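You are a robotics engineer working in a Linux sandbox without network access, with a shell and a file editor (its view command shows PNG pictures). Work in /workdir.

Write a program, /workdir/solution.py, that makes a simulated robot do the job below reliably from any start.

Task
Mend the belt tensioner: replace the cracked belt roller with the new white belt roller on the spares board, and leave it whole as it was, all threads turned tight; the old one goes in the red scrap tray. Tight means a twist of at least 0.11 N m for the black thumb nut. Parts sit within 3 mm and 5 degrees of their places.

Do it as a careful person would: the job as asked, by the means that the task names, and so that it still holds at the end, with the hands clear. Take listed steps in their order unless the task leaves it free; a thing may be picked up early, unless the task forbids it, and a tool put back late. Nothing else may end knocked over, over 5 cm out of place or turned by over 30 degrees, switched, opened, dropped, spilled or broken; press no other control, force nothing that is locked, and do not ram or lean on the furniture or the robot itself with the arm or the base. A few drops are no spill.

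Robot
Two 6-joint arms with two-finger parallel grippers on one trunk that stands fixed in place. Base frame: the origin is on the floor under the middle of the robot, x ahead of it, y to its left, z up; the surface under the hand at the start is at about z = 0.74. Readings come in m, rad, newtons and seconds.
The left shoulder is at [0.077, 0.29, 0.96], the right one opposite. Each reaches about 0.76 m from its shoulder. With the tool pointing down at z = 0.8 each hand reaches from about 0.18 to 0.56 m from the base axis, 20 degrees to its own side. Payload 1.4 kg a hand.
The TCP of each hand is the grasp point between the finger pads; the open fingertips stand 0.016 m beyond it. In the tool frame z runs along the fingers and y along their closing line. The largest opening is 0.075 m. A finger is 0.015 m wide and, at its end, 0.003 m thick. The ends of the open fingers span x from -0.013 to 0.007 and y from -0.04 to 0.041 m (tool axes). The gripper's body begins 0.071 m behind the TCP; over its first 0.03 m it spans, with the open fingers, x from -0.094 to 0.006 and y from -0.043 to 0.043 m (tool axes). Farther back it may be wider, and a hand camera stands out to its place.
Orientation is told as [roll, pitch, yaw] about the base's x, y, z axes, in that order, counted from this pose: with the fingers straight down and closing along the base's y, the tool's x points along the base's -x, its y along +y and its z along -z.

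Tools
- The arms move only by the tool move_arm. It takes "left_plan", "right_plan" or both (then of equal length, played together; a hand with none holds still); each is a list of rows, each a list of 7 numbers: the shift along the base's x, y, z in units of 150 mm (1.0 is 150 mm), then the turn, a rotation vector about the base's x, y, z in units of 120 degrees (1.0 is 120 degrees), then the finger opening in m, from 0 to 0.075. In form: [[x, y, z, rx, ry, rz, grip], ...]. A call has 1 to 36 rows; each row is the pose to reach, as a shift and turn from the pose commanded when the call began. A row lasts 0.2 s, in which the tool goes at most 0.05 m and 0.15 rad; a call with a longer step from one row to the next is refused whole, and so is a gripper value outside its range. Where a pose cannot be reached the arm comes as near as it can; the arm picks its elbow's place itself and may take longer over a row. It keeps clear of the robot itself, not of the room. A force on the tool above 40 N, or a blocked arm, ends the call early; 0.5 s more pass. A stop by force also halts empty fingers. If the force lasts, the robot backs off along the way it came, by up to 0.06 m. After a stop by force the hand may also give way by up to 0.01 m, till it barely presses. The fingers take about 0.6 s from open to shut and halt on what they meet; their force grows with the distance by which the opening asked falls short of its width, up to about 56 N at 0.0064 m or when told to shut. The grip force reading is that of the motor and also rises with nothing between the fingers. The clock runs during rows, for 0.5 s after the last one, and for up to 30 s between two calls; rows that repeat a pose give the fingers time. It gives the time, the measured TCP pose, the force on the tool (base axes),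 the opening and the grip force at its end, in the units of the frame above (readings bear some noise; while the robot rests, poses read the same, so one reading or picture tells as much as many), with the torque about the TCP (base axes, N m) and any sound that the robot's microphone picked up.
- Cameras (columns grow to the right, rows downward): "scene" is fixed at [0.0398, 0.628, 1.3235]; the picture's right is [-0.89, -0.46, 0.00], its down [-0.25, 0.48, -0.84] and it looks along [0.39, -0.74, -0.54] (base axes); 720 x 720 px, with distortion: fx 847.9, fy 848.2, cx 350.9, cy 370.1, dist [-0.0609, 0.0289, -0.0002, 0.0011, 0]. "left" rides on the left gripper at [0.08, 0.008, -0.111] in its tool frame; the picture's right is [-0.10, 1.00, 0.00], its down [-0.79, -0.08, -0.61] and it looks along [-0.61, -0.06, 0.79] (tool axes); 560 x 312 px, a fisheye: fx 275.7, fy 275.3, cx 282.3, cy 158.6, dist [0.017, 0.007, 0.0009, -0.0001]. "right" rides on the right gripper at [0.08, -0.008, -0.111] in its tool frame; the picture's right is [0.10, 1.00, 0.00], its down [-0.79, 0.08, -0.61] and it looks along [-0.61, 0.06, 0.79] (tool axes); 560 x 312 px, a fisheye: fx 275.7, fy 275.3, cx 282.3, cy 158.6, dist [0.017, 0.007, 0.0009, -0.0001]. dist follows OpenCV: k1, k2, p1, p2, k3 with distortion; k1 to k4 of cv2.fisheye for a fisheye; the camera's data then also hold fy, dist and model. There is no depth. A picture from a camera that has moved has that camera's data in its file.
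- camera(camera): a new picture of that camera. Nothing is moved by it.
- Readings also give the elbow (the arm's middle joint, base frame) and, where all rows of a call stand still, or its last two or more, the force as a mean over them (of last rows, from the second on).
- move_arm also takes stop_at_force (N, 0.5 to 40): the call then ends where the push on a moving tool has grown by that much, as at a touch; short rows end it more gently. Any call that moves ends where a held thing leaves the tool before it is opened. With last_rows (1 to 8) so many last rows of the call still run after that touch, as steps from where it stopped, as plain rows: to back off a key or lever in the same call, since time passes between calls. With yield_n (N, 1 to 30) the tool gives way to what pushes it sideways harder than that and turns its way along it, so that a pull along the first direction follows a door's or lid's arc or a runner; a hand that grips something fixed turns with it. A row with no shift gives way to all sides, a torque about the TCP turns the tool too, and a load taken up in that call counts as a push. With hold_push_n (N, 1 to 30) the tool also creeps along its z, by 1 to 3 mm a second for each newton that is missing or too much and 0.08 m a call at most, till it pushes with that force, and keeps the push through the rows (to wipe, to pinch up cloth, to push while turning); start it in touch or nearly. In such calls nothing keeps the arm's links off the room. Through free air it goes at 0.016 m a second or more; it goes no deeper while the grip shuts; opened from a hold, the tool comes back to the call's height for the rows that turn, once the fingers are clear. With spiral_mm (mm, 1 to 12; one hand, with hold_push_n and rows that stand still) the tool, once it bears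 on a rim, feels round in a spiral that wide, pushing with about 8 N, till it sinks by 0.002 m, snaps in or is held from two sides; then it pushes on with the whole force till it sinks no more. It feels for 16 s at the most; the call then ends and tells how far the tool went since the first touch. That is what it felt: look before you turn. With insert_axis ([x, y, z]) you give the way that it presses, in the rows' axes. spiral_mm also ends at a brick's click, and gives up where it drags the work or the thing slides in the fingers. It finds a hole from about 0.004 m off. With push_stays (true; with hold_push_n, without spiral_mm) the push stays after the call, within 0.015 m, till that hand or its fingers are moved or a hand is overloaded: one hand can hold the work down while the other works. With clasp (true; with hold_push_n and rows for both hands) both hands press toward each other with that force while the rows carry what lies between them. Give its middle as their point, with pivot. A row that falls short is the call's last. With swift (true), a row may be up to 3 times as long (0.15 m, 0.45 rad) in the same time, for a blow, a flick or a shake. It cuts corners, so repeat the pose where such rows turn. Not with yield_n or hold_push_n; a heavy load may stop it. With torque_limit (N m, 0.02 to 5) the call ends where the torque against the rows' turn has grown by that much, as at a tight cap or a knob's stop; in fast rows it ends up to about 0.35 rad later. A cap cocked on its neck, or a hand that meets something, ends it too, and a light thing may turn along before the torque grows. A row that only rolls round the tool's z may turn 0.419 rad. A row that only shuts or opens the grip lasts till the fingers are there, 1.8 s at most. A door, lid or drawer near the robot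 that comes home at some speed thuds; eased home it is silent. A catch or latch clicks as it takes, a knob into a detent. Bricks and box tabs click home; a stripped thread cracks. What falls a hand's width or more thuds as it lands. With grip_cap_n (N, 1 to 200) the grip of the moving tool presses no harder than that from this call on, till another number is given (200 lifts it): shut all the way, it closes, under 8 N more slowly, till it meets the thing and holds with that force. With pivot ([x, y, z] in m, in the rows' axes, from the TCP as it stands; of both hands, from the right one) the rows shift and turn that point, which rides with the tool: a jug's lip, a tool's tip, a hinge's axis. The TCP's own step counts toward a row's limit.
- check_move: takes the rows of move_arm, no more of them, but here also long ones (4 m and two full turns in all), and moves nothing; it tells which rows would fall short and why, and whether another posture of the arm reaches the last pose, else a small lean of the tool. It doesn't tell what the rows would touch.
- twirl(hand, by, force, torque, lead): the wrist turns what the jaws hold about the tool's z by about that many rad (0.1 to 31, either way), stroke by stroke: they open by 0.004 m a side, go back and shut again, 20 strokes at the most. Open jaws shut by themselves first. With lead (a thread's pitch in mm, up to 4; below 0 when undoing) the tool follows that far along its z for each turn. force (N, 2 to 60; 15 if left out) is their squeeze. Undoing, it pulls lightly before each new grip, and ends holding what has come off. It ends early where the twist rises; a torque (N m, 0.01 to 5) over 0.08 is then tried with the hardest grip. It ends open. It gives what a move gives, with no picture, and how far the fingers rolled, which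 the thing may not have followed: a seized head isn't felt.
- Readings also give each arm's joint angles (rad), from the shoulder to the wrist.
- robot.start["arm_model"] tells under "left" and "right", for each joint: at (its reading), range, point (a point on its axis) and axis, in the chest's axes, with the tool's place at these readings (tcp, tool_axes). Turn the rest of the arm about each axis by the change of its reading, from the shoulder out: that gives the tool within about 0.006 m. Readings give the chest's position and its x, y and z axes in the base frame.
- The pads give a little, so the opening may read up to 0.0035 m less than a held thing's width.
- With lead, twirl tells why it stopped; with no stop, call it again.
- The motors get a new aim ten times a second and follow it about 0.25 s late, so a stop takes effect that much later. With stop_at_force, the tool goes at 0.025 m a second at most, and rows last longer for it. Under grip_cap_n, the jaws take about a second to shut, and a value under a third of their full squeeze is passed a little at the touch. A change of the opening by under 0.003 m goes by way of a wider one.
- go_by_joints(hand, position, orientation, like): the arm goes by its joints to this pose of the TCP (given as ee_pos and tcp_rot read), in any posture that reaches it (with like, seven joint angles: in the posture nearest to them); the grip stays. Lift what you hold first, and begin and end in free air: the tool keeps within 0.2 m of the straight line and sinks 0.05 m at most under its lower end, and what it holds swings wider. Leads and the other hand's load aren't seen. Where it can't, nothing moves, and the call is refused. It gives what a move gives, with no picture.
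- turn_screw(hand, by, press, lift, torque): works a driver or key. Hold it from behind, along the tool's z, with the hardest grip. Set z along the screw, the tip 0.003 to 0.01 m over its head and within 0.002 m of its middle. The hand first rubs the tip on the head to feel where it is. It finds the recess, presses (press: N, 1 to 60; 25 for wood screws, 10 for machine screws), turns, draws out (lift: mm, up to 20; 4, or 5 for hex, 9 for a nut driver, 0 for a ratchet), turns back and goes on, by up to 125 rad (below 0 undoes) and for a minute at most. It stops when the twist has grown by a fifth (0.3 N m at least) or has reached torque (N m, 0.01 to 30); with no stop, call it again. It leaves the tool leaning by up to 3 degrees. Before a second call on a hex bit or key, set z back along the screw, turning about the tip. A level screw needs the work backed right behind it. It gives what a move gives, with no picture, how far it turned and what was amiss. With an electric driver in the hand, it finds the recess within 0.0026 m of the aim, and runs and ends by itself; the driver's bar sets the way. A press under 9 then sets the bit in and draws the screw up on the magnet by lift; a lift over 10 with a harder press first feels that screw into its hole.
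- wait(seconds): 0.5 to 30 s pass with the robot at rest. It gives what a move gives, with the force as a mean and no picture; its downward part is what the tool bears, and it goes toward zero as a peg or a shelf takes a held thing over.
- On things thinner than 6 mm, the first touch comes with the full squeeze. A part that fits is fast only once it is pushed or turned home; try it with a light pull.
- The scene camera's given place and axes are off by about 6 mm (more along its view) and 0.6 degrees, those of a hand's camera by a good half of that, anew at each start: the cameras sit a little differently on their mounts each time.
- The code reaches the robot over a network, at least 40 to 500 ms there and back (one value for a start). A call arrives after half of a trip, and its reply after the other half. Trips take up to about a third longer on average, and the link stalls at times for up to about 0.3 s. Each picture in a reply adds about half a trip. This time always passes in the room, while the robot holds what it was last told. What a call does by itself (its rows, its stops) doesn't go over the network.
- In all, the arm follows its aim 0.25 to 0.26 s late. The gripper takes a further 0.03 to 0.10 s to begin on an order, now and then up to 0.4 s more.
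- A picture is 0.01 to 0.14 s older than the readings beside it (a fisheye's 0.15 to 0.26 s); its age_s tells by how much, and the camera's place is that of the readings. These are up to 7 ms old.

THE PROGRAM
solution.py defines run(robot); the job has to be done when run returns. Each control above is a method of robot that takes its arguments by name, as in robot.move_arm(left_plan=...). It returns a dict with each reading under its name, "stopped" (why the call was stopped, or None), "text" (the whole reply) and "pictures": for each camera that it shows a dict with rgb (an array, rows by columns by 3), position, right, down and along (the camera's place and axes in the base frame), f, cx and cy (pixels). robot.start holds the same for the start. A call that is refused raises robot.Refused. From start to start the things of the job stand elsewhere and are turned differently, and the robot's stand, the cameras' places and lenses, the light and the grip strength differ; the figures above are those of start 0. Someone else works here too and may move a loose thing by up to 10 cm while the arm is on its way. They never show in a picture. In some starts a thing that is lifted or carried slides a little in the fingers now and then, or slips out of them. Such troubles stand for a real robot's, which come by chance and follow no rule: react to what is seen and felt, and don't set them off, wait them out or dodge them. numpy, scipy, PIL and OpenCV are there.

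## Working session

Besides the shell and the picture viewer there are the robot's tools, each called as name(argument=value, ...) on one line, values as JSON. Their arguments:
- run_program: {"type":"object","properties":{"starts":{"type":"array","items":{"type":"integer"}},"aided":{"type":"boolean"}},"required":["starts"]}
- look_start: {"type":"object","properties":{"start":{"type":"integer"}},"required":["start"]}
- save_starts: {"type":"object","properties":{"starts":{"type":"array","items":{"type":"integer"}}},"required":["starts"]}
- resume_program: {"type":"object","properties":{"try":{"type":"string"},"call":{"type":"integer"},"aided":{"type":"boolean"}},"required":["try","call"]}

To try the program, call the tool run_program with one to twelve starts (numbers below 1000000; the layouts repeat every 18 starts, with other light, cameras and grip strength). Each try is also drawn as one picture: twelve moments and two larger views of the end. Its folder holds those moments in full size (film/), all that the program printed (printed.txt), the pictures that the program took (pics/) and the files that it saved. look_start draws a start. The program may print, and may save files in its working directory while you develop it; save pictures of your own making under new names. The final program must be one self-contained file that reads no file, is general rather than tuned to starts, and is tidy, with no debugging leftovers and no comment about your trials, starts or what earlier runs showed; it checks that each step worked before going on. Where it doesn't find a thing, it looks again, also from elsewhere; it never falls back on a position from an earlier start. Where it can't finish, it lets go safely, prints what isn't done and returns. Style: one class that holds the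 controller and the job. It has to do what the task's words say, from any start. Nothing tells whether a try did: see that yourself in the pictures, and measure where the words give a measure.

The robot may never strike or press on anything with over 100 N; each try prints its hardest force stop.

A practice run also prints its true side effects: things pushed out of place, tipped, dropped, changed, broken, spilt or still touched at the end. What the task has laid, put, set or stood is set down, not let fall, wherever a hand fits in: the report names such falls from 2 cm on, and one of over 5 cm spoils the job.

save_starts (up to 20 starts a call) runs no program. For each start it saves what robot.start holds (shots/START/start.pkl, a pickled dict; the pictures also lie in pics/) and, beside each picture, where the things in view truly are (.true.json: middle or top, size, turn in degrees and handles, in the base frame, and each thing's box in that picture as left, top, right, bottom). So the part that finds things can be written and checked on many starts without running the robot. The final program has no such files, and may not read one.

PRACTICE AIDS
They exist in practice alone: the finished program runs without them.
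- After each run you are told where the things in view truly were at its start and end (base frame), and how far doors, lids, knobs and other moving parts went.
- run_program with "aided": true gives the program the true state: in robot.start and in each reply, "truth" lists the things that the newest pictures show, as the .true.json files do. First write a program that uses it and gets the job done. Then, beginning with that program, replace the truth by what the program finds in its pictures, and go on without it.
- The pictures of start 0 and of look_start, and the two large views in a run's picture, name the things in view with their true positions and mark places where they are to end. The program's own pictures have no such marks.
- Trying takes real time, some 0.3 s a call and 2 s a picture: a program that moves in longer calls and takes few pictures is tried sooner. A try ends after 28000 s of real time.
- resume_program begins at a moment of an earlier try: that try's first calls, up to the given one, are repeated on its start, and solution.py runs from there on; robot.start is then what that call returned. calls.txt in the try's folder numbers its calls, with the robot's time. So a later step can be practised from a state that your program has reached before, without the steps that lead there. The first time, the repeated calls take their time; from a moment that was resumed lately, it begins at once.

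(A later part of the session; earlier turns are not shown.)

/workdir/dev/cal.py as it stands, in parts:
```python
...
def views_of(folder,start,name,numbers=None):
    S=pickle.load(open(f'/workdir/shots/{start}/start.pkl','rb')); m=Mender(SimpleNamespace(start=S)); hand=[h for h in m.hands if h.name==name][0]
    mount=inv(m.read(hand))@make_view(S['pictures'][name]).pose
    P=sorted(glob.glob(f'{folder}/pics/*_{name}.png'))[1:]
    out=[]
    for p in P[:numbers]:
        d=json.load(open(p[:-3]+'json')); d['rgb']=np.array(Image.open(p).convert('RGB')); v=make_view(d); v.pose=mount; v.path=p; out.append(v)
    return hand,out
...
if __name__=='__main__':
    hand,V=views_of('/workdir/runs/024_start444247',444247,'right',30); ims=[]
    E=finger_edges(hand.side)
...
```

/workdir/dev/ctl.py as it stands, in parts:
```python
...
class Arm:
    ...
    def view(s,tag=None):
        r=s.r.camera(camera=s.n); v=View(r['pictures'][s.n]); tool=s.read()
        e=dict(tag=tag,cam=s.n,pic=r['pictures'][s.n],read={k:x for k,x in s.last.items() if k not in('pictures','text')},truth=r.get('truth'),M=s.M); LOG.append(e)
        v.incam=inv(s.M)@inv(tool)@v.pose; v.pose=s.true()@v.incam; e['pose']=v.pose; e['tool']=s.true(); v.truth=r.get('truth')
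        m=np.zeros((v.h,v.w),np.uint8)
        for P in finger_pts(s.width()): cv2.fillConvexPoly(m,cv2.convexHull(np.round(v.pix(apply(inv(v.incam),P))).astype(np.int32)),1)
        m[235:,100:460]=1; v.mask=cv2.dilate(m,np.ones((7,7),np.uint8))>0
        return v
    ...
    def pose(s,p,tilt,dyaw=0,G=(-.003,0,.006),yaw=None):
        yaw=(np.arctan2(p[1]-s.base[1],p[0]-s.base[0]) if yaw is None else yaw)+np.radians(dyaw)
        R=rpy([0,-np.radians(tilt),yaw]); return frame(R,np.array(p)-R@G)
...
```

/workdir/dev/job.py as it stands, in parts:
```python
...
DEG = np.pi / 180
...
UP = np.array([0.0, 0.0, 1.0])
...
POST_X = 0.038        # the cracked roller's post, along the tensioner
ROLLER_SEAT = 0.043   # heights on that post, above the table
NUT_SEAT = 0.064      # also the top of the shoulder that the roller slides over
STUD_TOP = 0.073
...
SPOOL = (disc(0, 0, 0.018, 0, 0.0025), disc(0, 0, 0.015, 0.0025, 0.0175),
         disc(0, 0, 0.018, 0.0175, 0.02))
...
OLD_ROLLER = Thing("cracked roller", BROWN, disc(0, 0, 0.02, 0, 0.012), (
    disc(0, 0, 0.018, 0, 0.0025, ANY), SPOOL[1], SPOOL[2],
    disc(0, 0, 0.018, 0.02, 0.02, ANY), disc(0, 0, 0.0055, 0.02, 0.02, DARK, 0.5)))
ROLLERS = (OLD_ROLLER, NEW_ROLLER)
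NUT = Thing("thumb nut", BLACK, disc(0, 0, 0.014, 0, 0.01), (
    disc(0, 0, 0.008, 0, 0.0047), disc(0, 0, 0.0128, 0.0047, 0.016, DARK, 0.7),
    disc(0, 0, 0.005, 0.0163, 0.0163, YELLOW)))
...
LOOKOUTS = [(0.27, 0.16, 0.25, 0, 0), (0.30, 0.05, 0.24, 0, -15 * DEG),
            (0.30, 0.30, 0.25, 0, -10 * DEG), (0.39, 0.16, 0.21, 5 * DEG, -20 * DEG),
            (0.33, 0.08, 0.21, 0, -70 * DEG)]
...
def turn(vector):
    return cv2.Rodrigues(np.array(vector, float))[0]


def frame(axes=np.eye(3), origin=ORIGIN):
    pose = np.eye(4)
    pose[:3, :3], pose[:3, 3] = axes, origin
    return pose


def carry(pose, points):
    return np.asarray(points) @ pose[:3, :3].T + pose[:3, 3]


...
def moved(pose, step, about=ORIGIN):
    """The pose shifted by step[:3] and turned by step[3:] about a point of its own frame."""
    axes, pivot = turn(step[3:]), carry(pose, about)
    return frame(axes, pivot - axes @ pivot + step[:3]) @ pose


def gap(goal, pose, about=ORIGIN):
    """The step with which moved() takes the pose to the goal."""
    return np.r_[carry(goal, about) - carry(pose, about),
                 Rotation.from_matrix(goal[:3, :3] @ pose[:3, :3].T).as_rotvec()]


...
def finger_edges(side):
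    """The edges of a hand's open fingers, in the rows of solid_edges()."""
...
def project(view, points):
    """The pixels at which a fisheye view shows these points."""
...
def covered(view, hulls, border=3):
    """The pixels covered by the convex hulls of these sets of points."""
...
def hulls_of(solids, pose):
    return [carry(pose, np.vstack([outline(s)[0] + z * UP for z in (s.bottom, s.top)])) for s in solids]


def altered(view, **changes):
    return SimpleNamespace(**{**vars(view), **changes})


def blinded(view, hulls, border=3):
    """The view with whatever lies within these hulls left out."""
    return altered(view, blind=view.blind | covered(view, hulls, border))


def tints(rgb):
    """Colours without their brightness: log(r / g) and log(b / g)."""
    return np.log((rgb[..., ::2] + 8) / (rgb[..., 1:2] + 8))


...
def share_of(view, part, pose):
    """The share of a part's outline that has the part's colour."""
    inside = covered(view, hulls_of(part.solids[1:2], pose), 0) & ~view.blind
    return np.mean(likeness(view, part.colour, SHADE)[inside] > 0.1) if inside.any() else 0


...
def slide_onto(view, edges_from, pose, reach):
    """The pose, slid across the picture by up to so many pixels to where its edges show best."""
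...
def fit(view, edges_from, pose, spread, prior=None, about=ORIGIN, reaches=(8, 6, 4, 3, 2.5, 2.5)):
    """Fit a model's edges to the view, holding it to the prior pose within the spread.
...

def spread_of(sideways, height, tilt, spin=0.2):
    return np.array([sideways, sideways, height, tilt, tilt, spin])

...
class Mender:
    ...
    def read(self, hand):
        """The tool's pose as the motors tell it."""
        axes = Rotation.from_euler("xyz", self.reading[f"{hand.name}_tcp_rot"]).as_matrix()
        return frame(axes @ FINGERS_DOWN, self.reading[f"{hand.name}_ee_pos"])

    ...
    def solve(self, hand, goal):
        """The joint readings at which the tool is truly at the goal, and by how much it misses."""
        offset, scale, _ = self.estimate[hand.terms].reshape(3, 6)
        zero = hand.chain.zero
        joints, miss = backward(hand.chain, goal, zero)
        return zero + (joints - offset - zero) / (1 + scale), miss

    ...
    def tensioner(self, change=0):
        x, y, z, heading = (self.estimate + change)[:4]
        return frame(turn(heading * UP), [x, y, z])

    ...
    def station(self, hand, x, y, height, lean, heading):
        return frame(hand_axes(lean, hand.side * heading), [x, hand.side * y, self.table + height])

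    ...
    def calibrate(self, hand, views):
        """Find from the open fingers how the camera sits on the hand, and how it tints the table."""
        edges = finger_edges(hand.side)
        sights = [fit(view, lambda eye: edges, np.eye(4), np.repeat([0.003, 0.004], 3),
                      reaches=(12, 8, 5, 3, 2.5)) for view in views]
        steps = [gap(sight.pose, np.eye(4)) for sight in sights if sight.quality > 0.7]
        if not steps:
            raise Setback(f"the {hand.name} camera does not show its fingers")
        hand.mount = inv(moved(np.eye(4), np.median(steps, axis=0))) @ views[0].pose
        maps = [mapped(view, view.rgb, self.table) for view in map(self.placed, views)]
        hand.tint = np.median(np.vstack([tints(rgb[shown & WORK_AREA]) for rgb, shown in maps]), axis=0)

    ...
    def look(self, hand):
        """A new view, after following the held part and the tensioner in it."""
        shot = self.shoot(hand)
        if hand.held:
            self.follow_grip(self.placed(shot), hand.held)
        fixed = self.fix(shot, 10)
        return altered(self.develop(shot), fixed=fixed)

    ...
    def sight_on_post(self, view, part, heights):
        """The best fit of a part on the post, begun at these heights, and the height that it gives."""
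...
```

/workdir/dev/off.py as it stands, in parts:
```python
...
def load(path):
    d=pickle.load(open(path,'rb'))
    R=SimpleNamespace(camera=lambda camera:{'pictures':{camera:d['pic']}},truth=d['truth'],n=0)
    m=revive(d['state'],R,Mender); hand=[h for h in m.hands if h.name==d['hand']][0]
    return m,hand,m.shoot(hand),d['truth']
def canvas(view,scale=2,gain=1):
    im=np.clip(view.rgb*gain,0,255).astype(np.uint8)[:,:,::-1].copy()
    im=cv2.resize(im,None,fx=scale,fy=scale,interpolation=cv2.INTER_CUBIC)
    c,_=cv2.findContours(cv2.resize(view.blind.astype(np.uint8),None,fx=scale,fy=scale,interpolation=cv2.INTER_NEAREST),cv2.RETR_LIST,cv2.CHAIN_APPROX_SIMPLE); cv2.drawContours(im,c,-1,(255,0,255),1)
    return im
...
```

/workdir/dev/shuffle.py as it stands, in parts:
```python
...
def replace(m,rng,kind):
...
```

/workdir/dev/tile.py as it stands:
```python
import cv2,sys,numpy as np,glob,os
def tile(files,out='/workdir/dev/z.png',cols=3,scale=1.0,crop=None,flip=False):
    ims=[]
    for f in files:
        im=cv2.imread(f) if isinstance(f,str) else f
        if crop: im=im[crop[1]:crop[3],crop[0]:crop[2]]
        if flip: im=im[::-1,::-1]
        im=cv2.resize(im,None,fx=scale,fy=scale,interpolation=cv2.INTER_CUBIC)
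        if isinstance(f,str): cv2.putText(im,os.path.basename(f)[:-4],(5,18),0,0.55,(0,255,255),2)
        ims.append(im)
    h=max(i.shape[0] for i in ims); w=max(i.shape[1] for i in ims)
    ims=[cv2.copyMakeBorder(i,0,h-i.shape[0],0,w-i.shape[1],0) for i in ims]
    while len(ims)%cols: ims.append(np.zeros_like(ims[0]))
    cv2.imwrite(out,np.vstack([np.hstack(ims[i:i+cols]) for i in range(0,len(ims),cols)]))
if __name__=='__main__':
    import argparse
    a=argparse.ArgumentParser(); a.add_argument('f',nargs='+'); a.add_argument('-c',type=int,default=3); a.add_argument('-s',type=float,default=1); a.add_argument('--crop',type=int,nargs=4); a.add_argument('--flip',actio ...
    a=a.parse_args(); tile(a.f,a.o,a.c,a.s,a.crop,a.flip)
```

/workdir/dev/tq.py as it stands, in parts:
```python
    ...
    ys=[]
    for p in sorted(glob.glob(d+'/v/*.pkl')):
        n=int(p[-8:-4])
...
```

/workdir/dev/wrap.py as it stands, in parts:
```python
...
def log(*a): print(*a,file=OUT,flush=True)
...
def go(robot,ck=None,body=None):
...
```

View /workdir/dev/z.png

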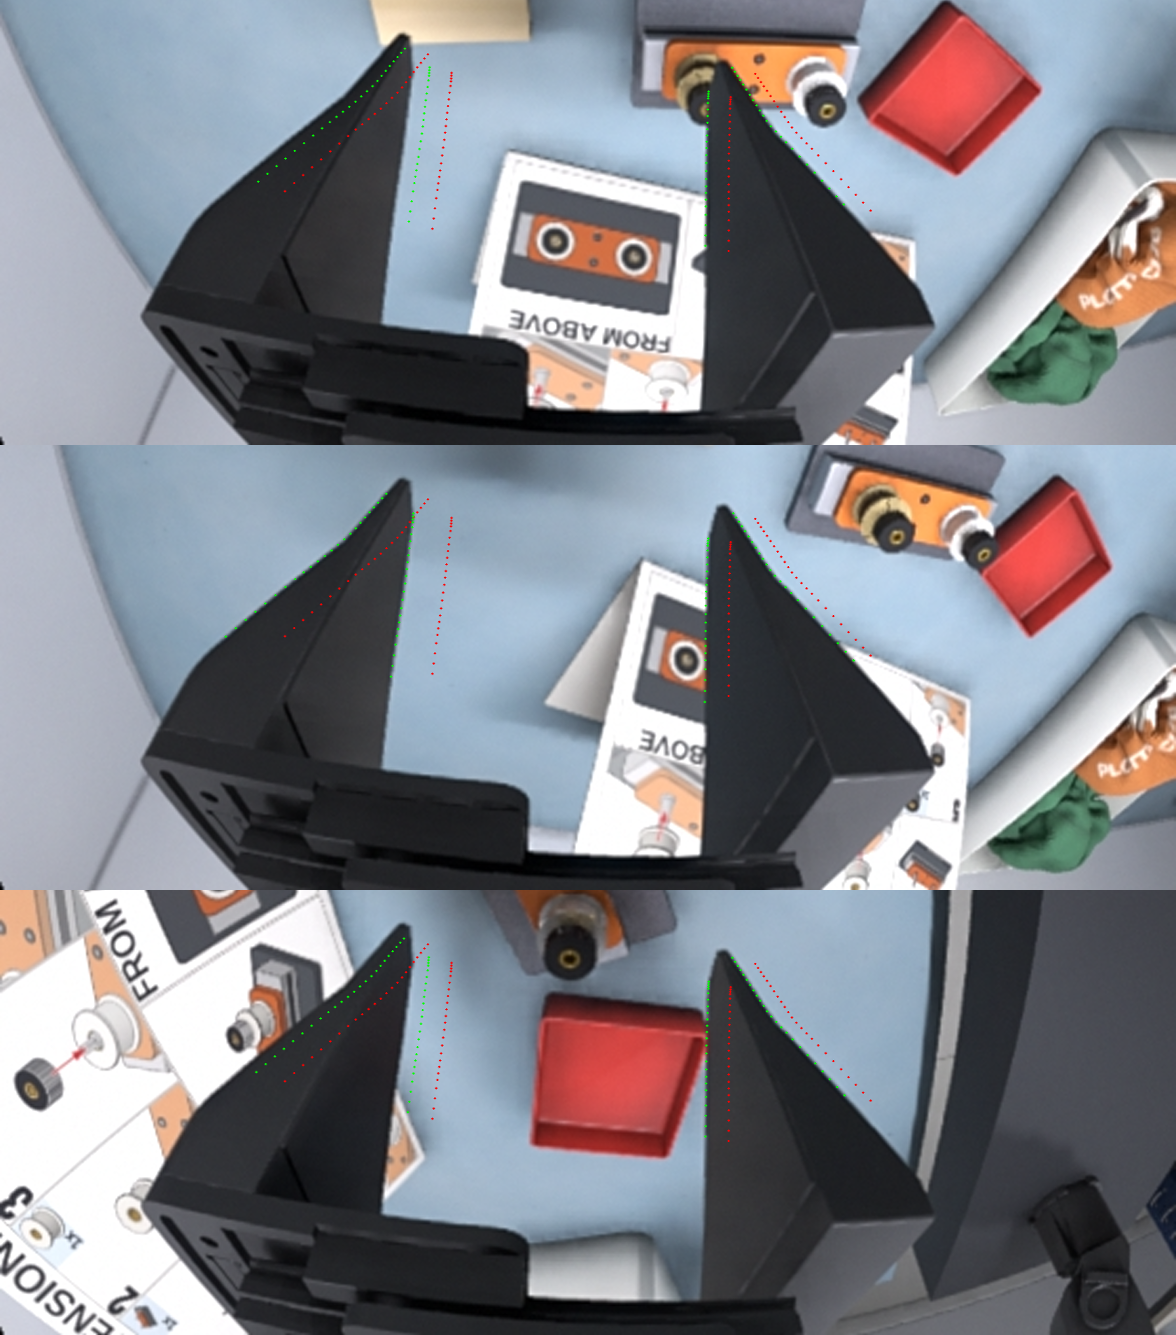

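```bash
cd /workdir/dev; cat ed.py; python3 - <<'E'
p='job.py'
s=open(p).read()
a='''        edges = finger_edges(hand.side)
        sights = [fit(view, lambda eye: edges, np.eye(4), np.repeat([0.003, 0.004], 3),
                      reaches=(12, 8, 5, 3, 2.5)) for view in views]
        steps'''
b='''        sights = [fit_fingers(view, hand.side) for view in views]
        steps'''
assert s.count(a)==1; s=s.replace(a,b)
a='''def spread_of('''
b='''def fit_fingers(view, side):
    """The best fit of a hand's open fingers, begun nearer to the camera and farther from it."""
    edges, spread = finger_edges(side), np.repeat([0.003, 0.004], 3)
    starts = [slide_onto(view, lambda eye: edges, frame(origin=depth * view.pose[:3, 2]), 35)
              for depth in (0, -0.008, 0.008)]
    return max((fit(view, lambda eye: edges, start, spread, np.eye(4), reaches=(12, 8, 5, 3, 2.5))
                for start in starts), key=lambda sight: sight.quality)


def spread_of('''
assert s.count(a)==1; s=s.replace(a,b)
open(p,'w').write(s)
E
cat > cal2.py <<'E'
from cal import *
import time
rng=np.random.default_rng(0)
hand,V=views_of('/workdir/runs/024_start444247',444247,'right',30)
t=time.process_time()
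for v in V[:10]:
    s=job.fit_fingers(v,hand.side); print(v.path[-13:],round(s.quality,2),s.count,gap(s.pose,np.eye(4))*SC)
print('cpu per view',(time.process_time()-t)/10)
# logged runs, with the stated mount put off by large amounts
res=[]
for d in sorted(glob.glob('/workdir/runs/02[03]_start*')):
    P=sorted(glob.glob(d+'/v/*.pkl'))[:10]
    for k in (0,5):
        shots=[load(p)[1:3] for p in P[k:k+5]]; side=shots[0][0].side; V=[s[1] for s in shots]; E=finger_edges(side)
        def mount(V,f):
            S=[f(v) for v in V]; st=[gap(s.pose,np.eye(4)) for s in S if s.quality>0.7]
            return (inv(moved(np.eye(4),np.median(st,0)))@V[0].pose if st else None),len(st)
        old=lambda v:job.fit(v,lambda e:E,np.eye(4),np.repeat([0.003,0.004],3),reaches=(12,8,5,3,2.5))
        new=lambda v:job.fit_fingers(v,side)
        m0,n0=mount(V,old); m1,n1=mount(V,new)
        u=rng.normal(size=3); u*=0.014/norm(u)
        W=[altered(v,pose=frame(v.pose[:3,:3],m1[:3,3]+u)) for v in V]
        m2,n2=mount(W,new); m3,n3=mount(W,old)
        print(d[-14:],side,'off',gap(m1,V[0].pose)[:3]*1e3,'old/new',n0,n1,np.round(norm(gap(m1,m0)[:3])*1e3,2),'| 14 mm off: old',n3,'new',n2,m2 is not None and np.round(norm(gap(m2,m1)[:3])*1e3,2))
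E
python3 cal2.py
```

```text
def edit(*pairs,path='/workdir/dev/job.py'):
    s=open(path).read()
    for a,b in zip(pairs[::2],pairs[1::2]):
        assert s.count(a)==1,(s.count(a),a)
        s=s.replace(a,b)
    open(path,'w').write(s)
def method(name,new,path='/workdir/dev/job.py',indent='    '):
    """Replace a whole method (or function, with indent='')."""
    import re
    s=open(path).read(); m=re.search(rf'^{indent}def {name}\(.*?(?=^\n*{indent}(def |# ---|@)|^\n*(def |class |# ---)|\Z)',s,re.S|re.M); assert m,name
    open(path,'w').write(s[:m.start()]+new.lstrip('\n')+s[m.end():] if new else s[:m.start()]+s[m.end():].lstrip('\n'))
018_right.png 0.97 96 [ 4.7 -8.4 -6.3  0.1  0.  -0. ]
020_right.png 0.97 96 [ 4.7 -8.4 -6.3  0.1  0.  -0. ]
023_right.png 1.0 96 [ 4.7 -8.4 -6.3  0.1  0.  -0. ]
025_right.png 0.97 96 [ 4.7 -8.4 -6.3  0.1  0.  -0. ]
028_right.png 1.0 96 [ 4.7 -8.4 -6.3  0.1  0.  -0. ]
046_right.png 0.99 96 [ 4.7 -8.4 -6.3  0.1 -0.  -0. ]
048_right.png 0.94 96 [ 4.7 -8.4 -6.3  0.1  0.  -0. ]
051_right.png 1.0 96 [ 4.7 -8.4 -6.3  0.1  0.  -0. ]
053_right.png 1.0 96 [ 4.7 -8.4 -6.2  0.1  0.  -0. ]
056_right.png 1.0 96 [ 4.7 -8.4 -6.3  0.1  0.  -0. ]
cpu per view 0.12471192660000001
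20_start100003 1 off [ 2.9 -2.   6.2] old/new 5 5 0.0 | 14 mm off: old 5 new 5 0.66
20_start100003 -1 off [-1.5  2.7  2.1] old/new 5 5 0.0 | 14 mm off: old 0 new 5 0.27
20_start123458 1 off [-4.7  3.4 -0.8] old/new 5 5 0.0 | 14 mm off: old 0 new 5 0.16
20_start123458 -1 off [1.7 0.4 1.9] old/new 5 5 0.0 | 14 mm off: old 0 new 5 0.26
20_start200002 1 off [-0.7 -0.2  4.5] old/new 5 5 0.0 | 14 mm off: old 0 new 5 0.18
20_start200002 -1 off [-1.  -1.6 -2. ] old/new 5 5 0.0 | 14 mm off: old 0 new 5 0.09
/020_start2345 1 off [-5.6  2.5  4.2] old/new 5 5 0.0 | 14 mm off: old 0 new 5 0.47
/020_start2345 -1 off [-2.  -3.6  0.5] old/new 5 5 0.0 | 14 mm off: old 3 new 5 0.07
20_start300006 1 off [ 4.  -2.5 -0.2] old/new 5 5 0.0 | 14 mm off: old 5 new 5 0.35
20_start300006 -1 off [-0.6 -1.6  4.6] old/new 5 5 0.0 | 14 mm off: old 0 new 5 0.33
20_start400011 1 off [-1.1  2.1  4.4] old/new 5 5 0.0 | 14 mm off: old 0 new 5 0.48
20_start400011 -1 off [1.  3.2 4. ] old/new 5 5 0.0 | 14 mm off: old 3 new 5 0.32
20_start500005 1 off [-1.8  3.1  2.2] old/new 5 5 0.0 | 14 mm off: old 5 new 5 0.76
20_start500005 -1 off [ 5.2  1.3 -6.9] old/new 5 5 0.0 | 14 mm off: old 4 new 5 0.36
20_start600013 1 off [ 1.4  0.9 -2.9] old/new 5 5 0.0 | 14 mm off: old 2 new 5 0.09
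20_start600013 -1 off [ 3.5 -2.3 -6.5] old/new 5 5 0.0 | 14 mm off: old 1 new 5 0.1
20_start700001 1 off [-2.6  2.1  4.3] old/new 5 5 0.0 | 14 mm off: old 3 new 5 0.33
20_start700001 -1 off [ 4.9 -1.  -4.1] old/new 5 5 0.0 | 14 mm off: old 2 new 5 0.25
/020_start7001 1 off [ 2.4  1.2 -1.1] old/new 5 5 0.0 | 14 mm off: old 1 new 5 0.28
/020_start7001 -1 off [-2.9 -0.6  0.4] old/new 5 5 0.0 | 14 mm off: old 0 new 5 0.28
20_start800011 1 off [ 1.2 -0.3 -4.9] old/new 5 5 0.0 | 14 mm off: old 5 new 5 0.49
20_start800011 -1 off [ 3.3 -0.6  1.3] old/new 5 5 0.0 | 14 mm off: old 1 new 5 0.04
20_start900016 1 off [ 1.9  1.8 -0.5] old/new 5 5 0.0 | 14 mm off: old 2 new 5 0.32
20_start900016 -1 off [-1.8  5.9  3.2] old/new 5 5 0.0 | 14 mm off: old 2 new 5 0.72
/023_start3006 1 off [ 1.8  1.5 -0.3] old/new 5 5 0.0 | 14 mm off: old 5 new 5 0.35
/023_start3006 -1 off [ 4.2 -0.3 -4.4] old/new 5 5 0.0 | 14 mm off: old 0 new 5 0.18
/023_start3007 1 off [ 0.1  2.3 -3. ] old/new 5 5 0.0 | 14 mm off: old 0 new 5 0.37
/023_start3007 -1 off [-0.9 -0.8  0.4] old/new 5 5 0.0 | 14 mm off: old 4 new 5 0.3
/023_start3008 1 off [-2.4 -1.7  3.9] old/new 5 5 0.0 | 14 mm off: old 0 new 5 0.45
/023_start3008 -1 off [ 1.5 -1.9 -3.6] old/new 5 5 0.0 | 14 mm off: old 5 new 5 0.44
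/023_start3010 1 off [-6.   0.7  0.1] old/new 5 5 0.0 | 14 mm off: old 0 new 5 0.63
/023_start3010 -1 off [-1.2 -2.7  1.5] old/new 5 5 0.0 | 14 mm off: old 5 new 5 0.36
/023_start3013 1 off [ 1.5  1.2 -2.4] old/new 5 5 0.0 | 14 mm off: old 5 new 5 0.8
/023_start3013 -1 off [ 3.  -1.2 -5. ] old/new 5 5 0.0 | 14 mm off: old 4 new 5 0.34
/023_start3014 1 off [ 2.5 -0.  -8.3] old/new 5 5 0.0 | 14 mm off: old 0 new 5 0.6
/023_start3014 -1 off [-4.2 -5.4  0.1] old/new 5 5 0.0 | 14 mm off: old 2 new 5 0.37
/023_start3015 1 off [ 7.8  2.2 -5.9] old/new 5 5 0.0 | 14 mm off: old 0 new 5 0.34
/023_start3015 -1 off [-3.4  0.1  2.8] old/new 5 5 0.01 | 14 mm off: old 5 new 5 0.43
/023_start3016 1 off [ 7.4  2.6 -5.4] old/new 5 5 0.0 | 14 mm off: old 4 new 5 0.76
/023_start3016 -1 off [ 4.4  0.2 -4.5] old/new 5 5 0.01 | 14 mm off: old 2 new 5 0.44
/023_start3017 1 off [-1.5  0.2  0.9] old/new 5 5 0.0 | 14 mm off: old 1 new 5 0.34
/023_start3017 -1 off [ 6.4 -0.3 -4.8] old/new 5 5 0.0 | 14 mm off: old 0 new 5 0.37
/023_start3019 1 off [-3.   0.3  5.7] old/new 5 5 0.0 | 14 mm off: old 0 new 5 0.61
/023_start3019 -1 off [-2.4  0.5  2.2] old/new 5 5 0.0 | 14 mm off: old 0 new 5 0.52
/023_start3022 1 off [-4.4 -2.8  1.2] old/new 5 5 0.0 | 14 mm off: old 0 new 5 0.1
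/023_start3022 -1 off [-0.7 -4.8  3.5] old/new 5 5 0.0 | 14 mm off: old 0 new 5 0.31
/023_start3023 1 off [-5.  -3.   2.1] old/new 5 5 0.0 | 14 mm off: old 0 new 5 0.41
/023_start3023 -1 off [-1.5  1.6  0.3] old/new 5 5 0.0 | 14 mm off: old 0 new 5 0.22
```

```bash
cd /workdir; cat > solution.py <<'E'
import sys; sys.path.insert(0,'/workdir/dev')
from wrap import *
def run(robot): go(robot)
E
cat dev/sm.sh
```

```text
#!/bin/bash
# one line a start: steps, setbacks
for d in /workdir/runs/$1_start*; do echo -n "${d##*_}: "; grep -E "!!!|>>>|END|Trace|spiral_mm|< comes_off False|< tighten False" $d/log.txt | sed -E "s/^ *([0-9]+) +[0-9]+ +/\1 /; s/>>> //; s/\. [lr] 3 .*spiral_mm': ([0-9]).*(it sank|xxx).*/SP\1+/; s/\. [lr] 3 .*spiral_mm': ([0-9]).*/SP\1-/; s/< comes_off False/pull/; s/survey .*/survey/; s/Setback //; s/_[a-z_]+//; s/END real ([0-9]+).*/END \1/" | tr '\n' ';'; echo; done
```

run_program(starts=[564071,444247], aided=true)

```text
start 564071: the program ran to its end; ended at 872 s after 392 calls; force stops 0; side effects: none; picture: runs/026_start564071/film.png
truly, at the start (base frame, m): tensioner base middle [0.46, 0.049, 0.776], turned -44.0 degrees; white belt roller middle [0.433, 0.075, 0.793], turned -44.0 degrees; white belt roller middle [0.485, -0.174, 0.759], turned 91.0 degrees; black thumb nut middle [0.433, 0.075, 0.812], turned -44.0 degrees; black thumb nut middle [0.488, 0.022, 0.812], turned -44.0 degrees; cracked belt roller middle [0.488, 0.022, 0.793], turned -44.0 degrees; red scrap tray top [0.471, 0.259, 0.744], turned 108.0 degrees; red scrap tray middle [0.471, 0.259, 0.755], turned -72.0 degrees; spares board middle [0.482, -0.135, 0.747], turned -126.0 degrees
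truly, at the end (base frame, m): tensioner base middle [0.461, 0.048, 0.776], turned -44.0 degrees; white belt roller middle [0.433, 0.074, 0.793], turned -44.0 degrees; white belt roller middle [0.488, 0.022, 0.793], turned 153.0 degrees; black thumb nut middle [0.433, 0.074, 0.812], turned -44.0 degrees; black thumb nut middle [0.488, 0.022, 0.812], turned 30.0 degrees; cracked belt roller middle [0.472, 0.259, 0.754], turned -63.0 degrees; red scrap tray top [0.471, 0.259, 0.744], turned 108.0 degrees; red scrap tray middle [0.471, 0.259, 0.755], turned -72.0 degrees; spares board middle [0.482, -0.135, 0.747], turned -126.0 degrees
Setback: the white roller was not found.
Setback: the left arm was stopped.

start 444247: the program ran to its end; ended at 788 s after 331 calls; force stops 0; side effects: none; picture: runs/026_start444247/film.png
truly, at the start (base frame, m): tensioner base middle [0.387, -0.039, 0.776], turned -86.0 degrees; white belt roller middle [0.384, -0.001, 0.793], turned -86.0 degrees; white belt roller middle [0.323, -0.279, 0.759], turned -33.0 degrees; black thumb nut middle [0.384, -0.001, 0.812], turned -86.0 degrees; black thumb nut middle [0.389, -0.077, 0.812], turned -86.0 degrees; cracked belt roller middle [0.389, -0.077, 0.793], turned -86.0 degrees; red scrap tray top [0.403, 0.144, 0.744], turned 66.0 degrees; red scrap tray middle [0.403, 0.144, 0.755], turned -114.0 degrees; spares board middle [0.342, -0.25, 0.747], turned -85.0 degrees; belt tensioner leaflet middle [0.637, -0.025, 0.873], turned -103.0 degrees
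truly, at the end (base frame, m): tensioner base middle [0.388, -0.04, 0.776], turned -85.0 degrees; white belt roller middle [0.385, -0.003, 0.793], turned -85.0 degrees; white belt roller middle [0.392, -0.078, 0.793], turned -24.0 degrees; black thumb nut middle [0.385, -0.002, 0.812], turned -85.0 degrees; black thumb nut middle [0.392, -0.078, 0.812], turned -68.0 degrees; cracked belt roller middle [0.404, 0.144, 0.754], turned -39.0 degrees; red scrap tray top [0.403, 0.144, 0.744], turned 66.0 degrees; spares board middle [0.342, -0.25, 0.747], turned -85.0 degrees; red scrap tray middle [0.403, 0.144, 0.755], turned -114.0 degrees; orange t-shirt middle [0.553, 0.492, 0.788], its own corners (two of the hem, then the upper outer ends) [[0.647, 0.501, 0.748], [0.543, 0.473, 0.746], [0.634, 0.621, 0.756], [0.622, 0.433, 0.745]], the middle of its top edge [0.443, 0.525, 0.748], 12% lying open
```

```bash
cd /workdir; cp dev/job_v24.py solution.py; grep -n '>>>\|!!!\|STATE\|END' runs/025_start564071/log.txt | cut -c1-330
```

```text
grep: runs/025_start564071/log.txt: No such file or directory
```

```bash
cd /workdir; grep -n '>>>\|!!!\|STATE\|END' runs/026_start564071/log.txt | cut -c1-330; L=$(grep -n 'arm was stopped' runs/026_start564071/log.txt | head -1 | cut -d: -f1); sed -n "$((L-22)),$((L+8))p" runs/026_start564071/log.txt | cut -c1-300
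```

```text
2:   0      0 >>> survey 0
31:  27     55  STATE {'thumb nut': np.float64(63.7), 'cracked roller': 43.0} {} <[472.7  50.6 742.9] 0> 316
32:  27     55 STATE {'thumb nut': np.float64(63.7), 'cracked roller': 43.0} {'scrap tray': '<[483.6 263.6 740.5] 0>', 'spares board': '<[ 486.9 -134.7  748.7] 0>', 'white roller': '<[ 498.5 -176.   744.9] 0>'} <[472.7  50.6 742.9] 0> 316
33:  27     55 >>> remove_nut
188: 142    327 >>> scrap_old_roller
227: 163    361 >>> fit_new_roller
306: 207    446  STATE {'white roller': 43.0} {'scrap tray': '<[484.7 259.6 741.8] 0>', 'spares board': '<[ 486.9 -134.7  748.7] 0>', 'thumb nut': '<[380.4 -39.2 743.1] 0>', 'cracked roller': '<[488.3 261.  743. ] 0>'} <[469.3  45.  741.9] 0> 316
307: 207    446 >>> start_nut
359: 234    489  STATE {'thumb nut': np.float64(69.7), 'cracked roller': 43.0} {'scrap tray': '<[484.7 259.6 741.8] 0>', 'spares board': '<[ 486.9 -134.7  748.7] 0>', 'cracked roller': '<[488.3 261.  743. ] 0>'} <[469.6  43.8 741.7] 0> 315
361: 234    489 >>> survey 1
387: 258    538  STATE {'thumb nut': np.float64(69.5), 'white roller': 43.0} {} <[471.8  45.8 741.5] 0> -44
388: 258    538 STATE {'thumb nut': np.float64(69.5), 'white roller': 43.0} {'scrap tray': '<[487.3 257.8 740.1] 0>', 'spares board': '<[ 485.3 -142.6  745.7] 0>', 'cracked roller': '<[495.6 259.5 740.8] 17>'} <[471.8  45.8 741.5] 0> -44
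389: 258    538 >>> screw_nut_down
524: 364    805 >>> survey 2
527: 367    810  !!! Setback the left arm was stopped
529: 367    810 >>> survey 3
555: 391    858  STATE {'thumb nut': np.float64(63.7), 'white roller': 43.0} {} <[473.2  48.6 741.3] 0> 315
556: 391    858 STATE {'thumb nut': np.float64(63.7), 'white roller': 43.0} {'scrap tray': '<[487.9 259.9 738.7] 0>', 'spares board': '<[ 488.2 -138.5  746.5] 0>', 'cracked roller': '<[494.  261.6 740.6] 15>'} <[473.2  48.6 741.3] 0> 315
559: 392    872 END real 1427 cpu 67
 351    787  fix True q 0.96/154 tool [-0.2 -0.2 -0.1 -0.  -0.   0. ] base [ 0.  0. -0. -0.]
 351    787  locate thumb nut q 1.00/48 z 64.3 err [ 0.3 -0.4  0.3] true rel post [-0.3  0.4 64. ] tilt 0/0
 352    789  . l 1 {'grip_cap_n': 25} at [-1.8 -0.4 76.9] lag [ 1.5  0.  -0.6] F [-9.5, 8.2, -0.5] Tz -0.05 w 24.6 24.4 
 353    793  . l 19 {'torque_limit': 0.15} at [-1.8  2.  77.1] lag [0. 0. 0.] F [-5.3, 5.0, 0.2] Tz -0.18 w 24.6 25.1 stopped in row 8 (left hand): the torque grew by the amount asked; the
 354    794  . l 1  at [-1.6  0.5 77.7] lag [-0.2  1.5 -0.5] F [-6.4, 5.4, -0.6] Tz -0.07 w 41.6 0.1 
 355    796  . l 10  at [-0.1 -1.2 77.6] lag [ 0.1  1.  -1.3] F [-9.0, 7.6, -0.7] Tz -0.04 w 41.6 0.0 
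 356    796  fix True q 0.98/153 tool [ 0.1 -0.   0.  -0.   0.  -0. ] base [-0.  0.  0.  0.]
 356    796  locate thumb nut q 1.00/48 z 64.2 err [ 0.3 -0.4  0.2] true rel post [-0.3  0.4 64. ] tilt 0/0
 357    798  . l 1 {'grip_cap_n': 25} at [-0.8 -0.7 77.2] lag [ 0.9  0.5 -1. ] F [-10.1, 9.2, -0.4] Tz -0.15 w 24.4 25.0 
 357    798  > tighten left <[ 4.3  0.  18.3] 25> 1.047 -1.047
 358    799   . l 1  at [-0.7  0.5 77.5] lag [ 0.6 -0.5 -1.1] F [6.3, -8.4, 5.1] Tz 0.25 w 24.4 24.3 
 359    800   . l 1  at [-0.1  1.2 77.3] lag [ 0.  -1.3 -0.9] F [8.2, -6.8, 4.0] Tz 0.27 w 24.5 25.6 
 360    801   . l 1  at [ 0.3  1.9 77.2] lag [-0.3 -1.9 -0.9] F [6.8, -5.8, 3.1] Tz 0.25 w 24.5 25.0 
 361    802   . l 1  at [ 0.4  2.  77. ] lag [-0.4 -2.  -0.7] F [6.0, -6.3, 4.5] Tz 0.34 w 24.6 25.6 
 362    802   . l 1  at [ 0.8  2.  77. ] lag [-0.7 -2.  -0.5] F [6.1, -6.0, 2.7] Tz 0.45 w 25.1 26.5 
 362    802  < tighten True
 363    803  . l 1  at [-0.   2.2 76.8] lag [ 0.1 -2.2 -0.4] F [-0.4, -0.2, 1.1] Tz 0.07 w 41.8 0.0 
 364    805  . l 7  at [ -1.2   1.1 108.6] lag [1.2 0.9 2.9] F [-1.1, 1.6, -2.6] Tz -0.06 w 41.8 0.1 
 364    805 > let_go
 364    805 >>> survey 2
 365    809  . l 15  at [-220.3  112.2  241.2] lag [-2.4 -0.8  1.8] F [3.8, -3.7, 1.2] Tz 0.06 w 74.8 0.0 
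 367    810  . l 9  at [-208.1   61.2  234.7] lag [0. 0. 0.] F [-5.8, 4.5, -2.9] Tz 0.0 w 74.8 0.0  left hand out of reach, approached as far as the arm can: row 3 (row 3: joint 4 at its end (1 is at the shoulder); short by 0.005 m and 0.017 rad)
 367    810  !!! Setback the left arm was stopped
 367    810 > let_go
 367    810 >>> survey 3
 368    813  . l 9  at [-213.9  168.5  243.4] lag [ 0.9 -1.5 -0.6] F [5.0, -2.9, 1.4] Tz 0.03 w 74.8 0.0 
 370    815  . l 9  at [-186.    58.9  234.1] lag [ 3.  -2.1 -1.3] F [-5.4, 5.1, -2.5] Tz 0.01 w 74.8 0.1 
 372    819  . l 14  at [-183.9  306.8  244.9] lag [ 1.  -0.1 -1.9] F [6.1, -0.5, 2.1] Tz 0.07 w 74.8 0.1 
 374    822  . l 11  at [-93.  168.2 205.4] lag [ 0.6 -1.7 -2.4] F [2.7, -0.5, 2.2] Tz -0.03 w 74.8 0.1 
 376    825  . l 13  at [-156.1   86.4  202.8] lag [ 2.3 -0.3 -0.3] F [6.9, -5.4, 1.0] Tz 0.08 w 74.8 0.1 
 378    829  . l 16  at [-217.2  340.7  252.9] lag [-0.6  0.2  0.2] F [-0.9, -0.1, -2.9] Tz -0.06 w 74.8 0.0 
```

```bash
cd /workdir/dev; cat > t13.py <<'E'
from off import *
d='/workdir/runs/026_start564071'
ims=[]
for n in (234,258,207,27):
    m,h,shot,tr=load(f'{d}/v/{n:04d}.pkl'); v=m.look(h)
    nut,hh=m.sight_on_post(v,NUT,np.linspace(NUT_SEAT,STUD_TOP,3))
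    if nut.quality>.65: v=blinded(v,hulls_of(NUT.solids,nut.pose),1)
    sp,height=max((m.sight_on_post(v,r,np.linspace(ROLLER_SEAT,NUT_SEAT,4)) for r in ROLLERS),key=lambda f:f[0].quality)
    inside=covered(v,hulls_of(SPOOL[1:2],sp.pose),0)&~v.blind
    print(n,round(sp.quality,2),round(height*1e3,1),[round(share_of(v,r,sp.pose),2) for r in ROLLERS],inside.sum(),v.table,np.median(v.rgb[inside],0))
    im=canvas(altered(v,blind=inside),4); c=(project(v,sp.pose[:3,3])*4).astype(int)
    im=cv2.copyMakeBorder(im,300,300,400,400,0); ims.append(im[c[1]+50:c[1]+550,c[0]+50:c[0]+750])
tile(ims,'/workdir/dev/z.png',2,0.8)
np.set_printoptions(precision=2)
print(h.limits.T)
for a in range(10):
    nudge=turn(a*140*DEG*UP)@[0.03 if a else 0,0,0]
    row=[]
    for h in m.hands:
        for x,y,*r in LOOKOUTS:
            j,miss=m.solve(h,m.station(h,x+nudge[0],y+nudge[1],*r)); rm=np.minimum(j-h.limits[:,0],h.limits[:,1]-j); row.append(f'{rm.min():5.2f}/{rm.argmin()}')
    print(a,*row)
E
python3 t13.py
```

```text
234 0.84 42.6 [np.float64(0.53), np.float64(0.45)] 1337 [147.6 172.3 189. ] [106. 102.  95.]
258 0.93 42.5 [np.float64(0.5), np.float64(0.53)] 1293 [143.2 167.2 183.3] [103.  98.  92.]
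207 0.76 42.7 [np.float64(0.04), np.float64(0.79)] 1656 [143.  166.9 183. ] [118. 120. 121.]
27 0.8 41.1 [np.float64(0.76), np.float64(0.0)] 1081 [153.5 178.9 196.1] [77. 66. 44.]
[[-2.58 -1.54  0.03 -1.54  0.03 -2.06]
 [ 3.02  2.06  3.05  1.54  3.11  2.06]]
0  0.12/3  0.06/3  0.12/3  0.27/3  0.18/3  0.15/3  0.09/3  0.15/3  0.29/3  0.20/3
1  0.12/3  0.11/3  0.12/3  0.31/3  0.23/3  0.15/3  0.14/3  0.15/3  0.33/3  0.25/3
2  0.11/3  0.00/3  0.12/3  0.23/3  0.13/3  0.14/3  0.03/3  0.15/3  0.26/3  0.15/3
3  0.12/3  0.07/3  0.12/3  0.26/3  0.19/3  0.15/3  0.10/3  0.14/3  0.28/3  0.21/3
4  0.13/3  0.08/3  0.12/3  0.30/3  0.20/3  0.15/3  0.11/3  0.15/3  0.32/3  0.23/3
5  0.11/3 -0.01/3  0.11/3  0.20/3  0.12/3  0.13/3  0.02/3  0.14/3  0.23/3  0.14/3
6  0.12/3  0.11/3  0.13/3  0.30/3  0.23/3  0.15/3  0.13/3  0.15/3  0.33/3  0.25/3
7  0.12/3  0.02/3  0.12/3  0.25/3  0.14/3  0.14/3  0.05/3  0.15/3  0.27/3  0.17/3
8  0.12/3  0.05/3  0.12/3  0.24/3  0.17/3  0.14/3  0.08/3  0.14/3  0.26/3  0.19/3
9  0.12/3  0.10/3  0.12/3  0.31/3  0.22/3  0.15/3  0.12/3  0.15/3  0.33/3  0.24/3
```

View /workdir/dev/z.png

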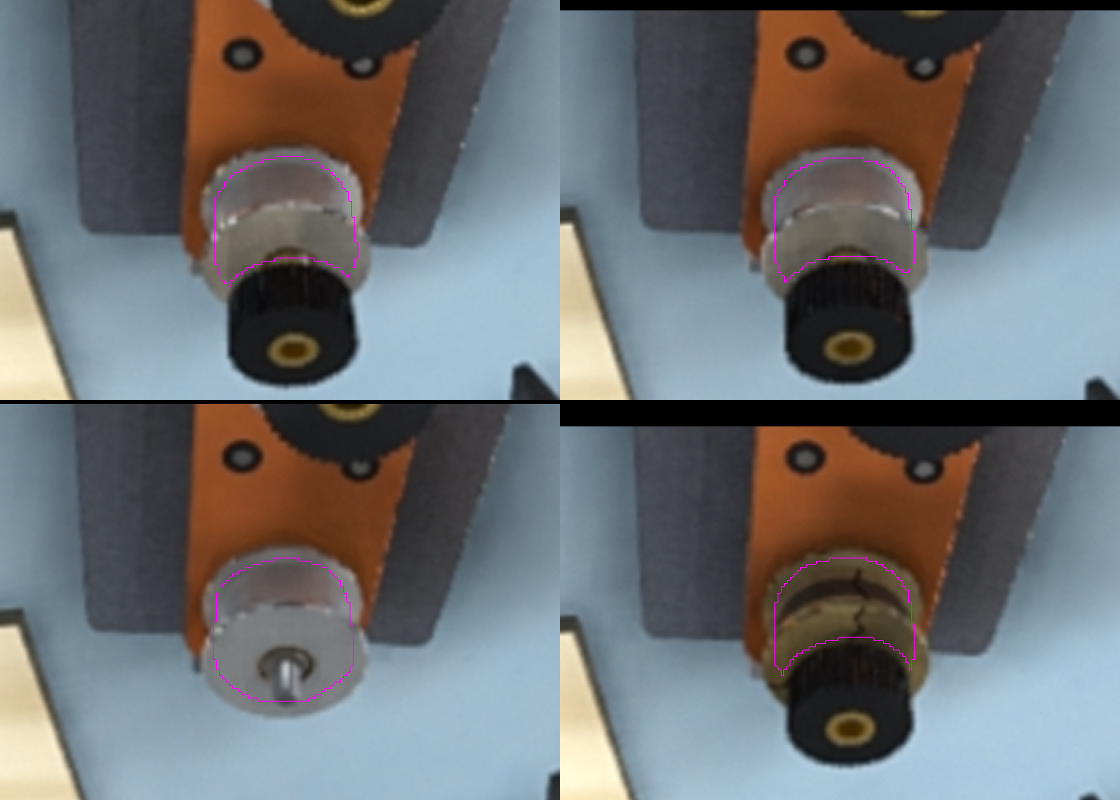

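```bash
cd /workdir/dev; cat > t14.py <<'E'
from off import *
import re
from multiprocessing import Pool
def one(d):
    out=[]
    if not os.path.exists(d+'/log.txt'): return out
    ns=sorted({int(l.split()[0]) for l in open(d+'/log.txt') if ' STATE' in l})
    for n in ns:
        try: m,h,shot,tr=load(f'{d}/v/{n:04d}.pkl')
        except Exception as e: continue
        if not tr or not m.heading_known and 0: continue
        v=m.look(h)
        tb=[t for t in tr if t['name']=='tensioner base']
        if not tb: continue
        T=frame(turn([0,0,tb[0]['yaw']*DEG]),[*tb[0]['centre'][:2],.74]); post=carry(T,[POST_X,0,.053])
        on=[t['name'][0] for t in tr if 'roller' in t['name'] and 'centre' in t and norm(t['centre']-post)<.015]
        if not on or np.cos(m.estimate[3]-tb[0]['yaw']*DEG)<0: continue
        def stat(v,pose):
            inside=covered(v,hulls_of(SPOOL[1:2],pose),0)&~v.blind
            return np.median(tints(v.rgb[inside])-tints(v.table),0) if inside.any() else np.full(2,np.nan),inside.sum()
        ends=[stat(v,m.tensioner()@frame(origin=[x,0,ROLLER_SEAT])) for x in (POST_X,-POST_X)]
        sh=[share_of(v,OLD_ROLLER,m.tensioner()@frame(origin=[x,0,ROLLER_SEAT])) for x in (POST_X,-POST_X)]
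        nut,hh=m.sight_on_post(v,NUT,np.linspace(NUT_SEAT,STUD_TOP,3))
        if nut.quality>.65: v=blinded(v,hulls_of(NUT.solids,nut.pose),1)
        sp,height=max((m.sight_on_post(v,r,np.linspace(ROLLER_SEAT,NUT_SEAT,4)) for r in ROLLERS),key=lambda f:f[0].quality)
        s,c=stat(v,sp.pose)
        out.append((d[-16:],n,on[0],nut.quality>.65,*s,*[share_of(v,r,sp.pose) for r in ROLLERS],sp.quality,ends[0][0][1],ends[1][0][1],ends[1][1],*sh))
    return out
if __name__=='__main__':
    R=sum(Pool(6).map(one,sorted(glob.glob('/workdir/runs/01[5-9]_*')+glob.glob('/workdir/runs/02[0-6]_*'))),[])
    pickle.dump(R,open('t14.pkl','wb')); np.set_printoptions(precision=2)
    for k in 'cw':
        for nut in (0,1):
            A=np.array([r[4:] for r in R if r[2]==k and r[3]==nut],float)
            if len(A): print(k,'nut',nut,len(A)); print(np.nanpercentile(A,[0,5,50,95,100],axis=0))
E
nproc; time python3 t14.py
```

```text
2
c nut 0 11
[[   0.15   -0.39    0.83    0.08    0.72   -0.39   -0.65    0.      0.83    0.  ]
 [   0.15   -0.39    0.83    0.08    0.72   -0.39   -0.39   31.5     0.83    0.  ]
 [   0.24   -0.38    0.89    0.1     0.81   -0.38   -0.07 1794.      0.89    0.01]
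 [   0.25   -0.34    0.91    0.12    0.88   -0.34   -0.04 1949.5     0.91    0.15]
 [   0.25   -0.33    0.92    0.12    0.88   -0.33   -0.04 1983.      0.92    0.15]]
c nut 1 91
[[   0.16   -0.45    0.74    0.      0.78   -0.4    -0.61    0.      0.48    0.  ]
 [   0.24   -0.41    0.86    0.      0.81   -0.37   -0.13    5.5     0.52    0.  ]
 [   0.25   -0.39    0.98    0.      0.9    -0.35   -0.08  964.      0.62    0.06]
 [   0.3    -0.37    1.      0.      0.97   -0.32   -0.04 1891.      0.68    0.25]
 [   0.32   -0.35    1.      0.02    1.     -0.31   -0.03 2110.      0.71    0.52]]
w nut 0 81
[[   0.04   -0.09    0.      0.79    0.71   -0.09   -0.65    0.      0.      0.  ]
 [   0.13   -0.08    0.      0.87    0.75   -0.08   -0.5     0.      0.      0.  ]
 [   0.13   -0.08    0.01    0.96    0.89   -0.08   -0.08  924.      0.01    0.06]
 [   0.14   -0.07    0.04    1.      0.95   -0.07   -0.05 1926.      0.04    0.23]
 [   0.15   -0.05    0.05    1.      0.97   -0.05   -0.03 2068.      0.05    0.43]]
w nut 1 75
[[   0.12   -0.15    0.      0.45    0.69   -0.14   -0.65    0.      0.      0.  ]
 [   0.13   -0.11    0.      0.56    0.77   -0.1    -0.59   44.9     0.      0.  ]
 [   0.14   -0.08    0.      0.99    0.85   -0.08   -0.09  955.      0.03    0.08]
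 [   0.2    -0.08    0.26    1.      0.93   -0.07   -0.06 1880.      0.23    0.25]
 [   0.23   -0.07    0.53    1.      0.94   -0.07   -0.03 2001.      0.46    1.  ]]
real	0m56.915s
user	1m48.642s
sys	0m3.541s
```

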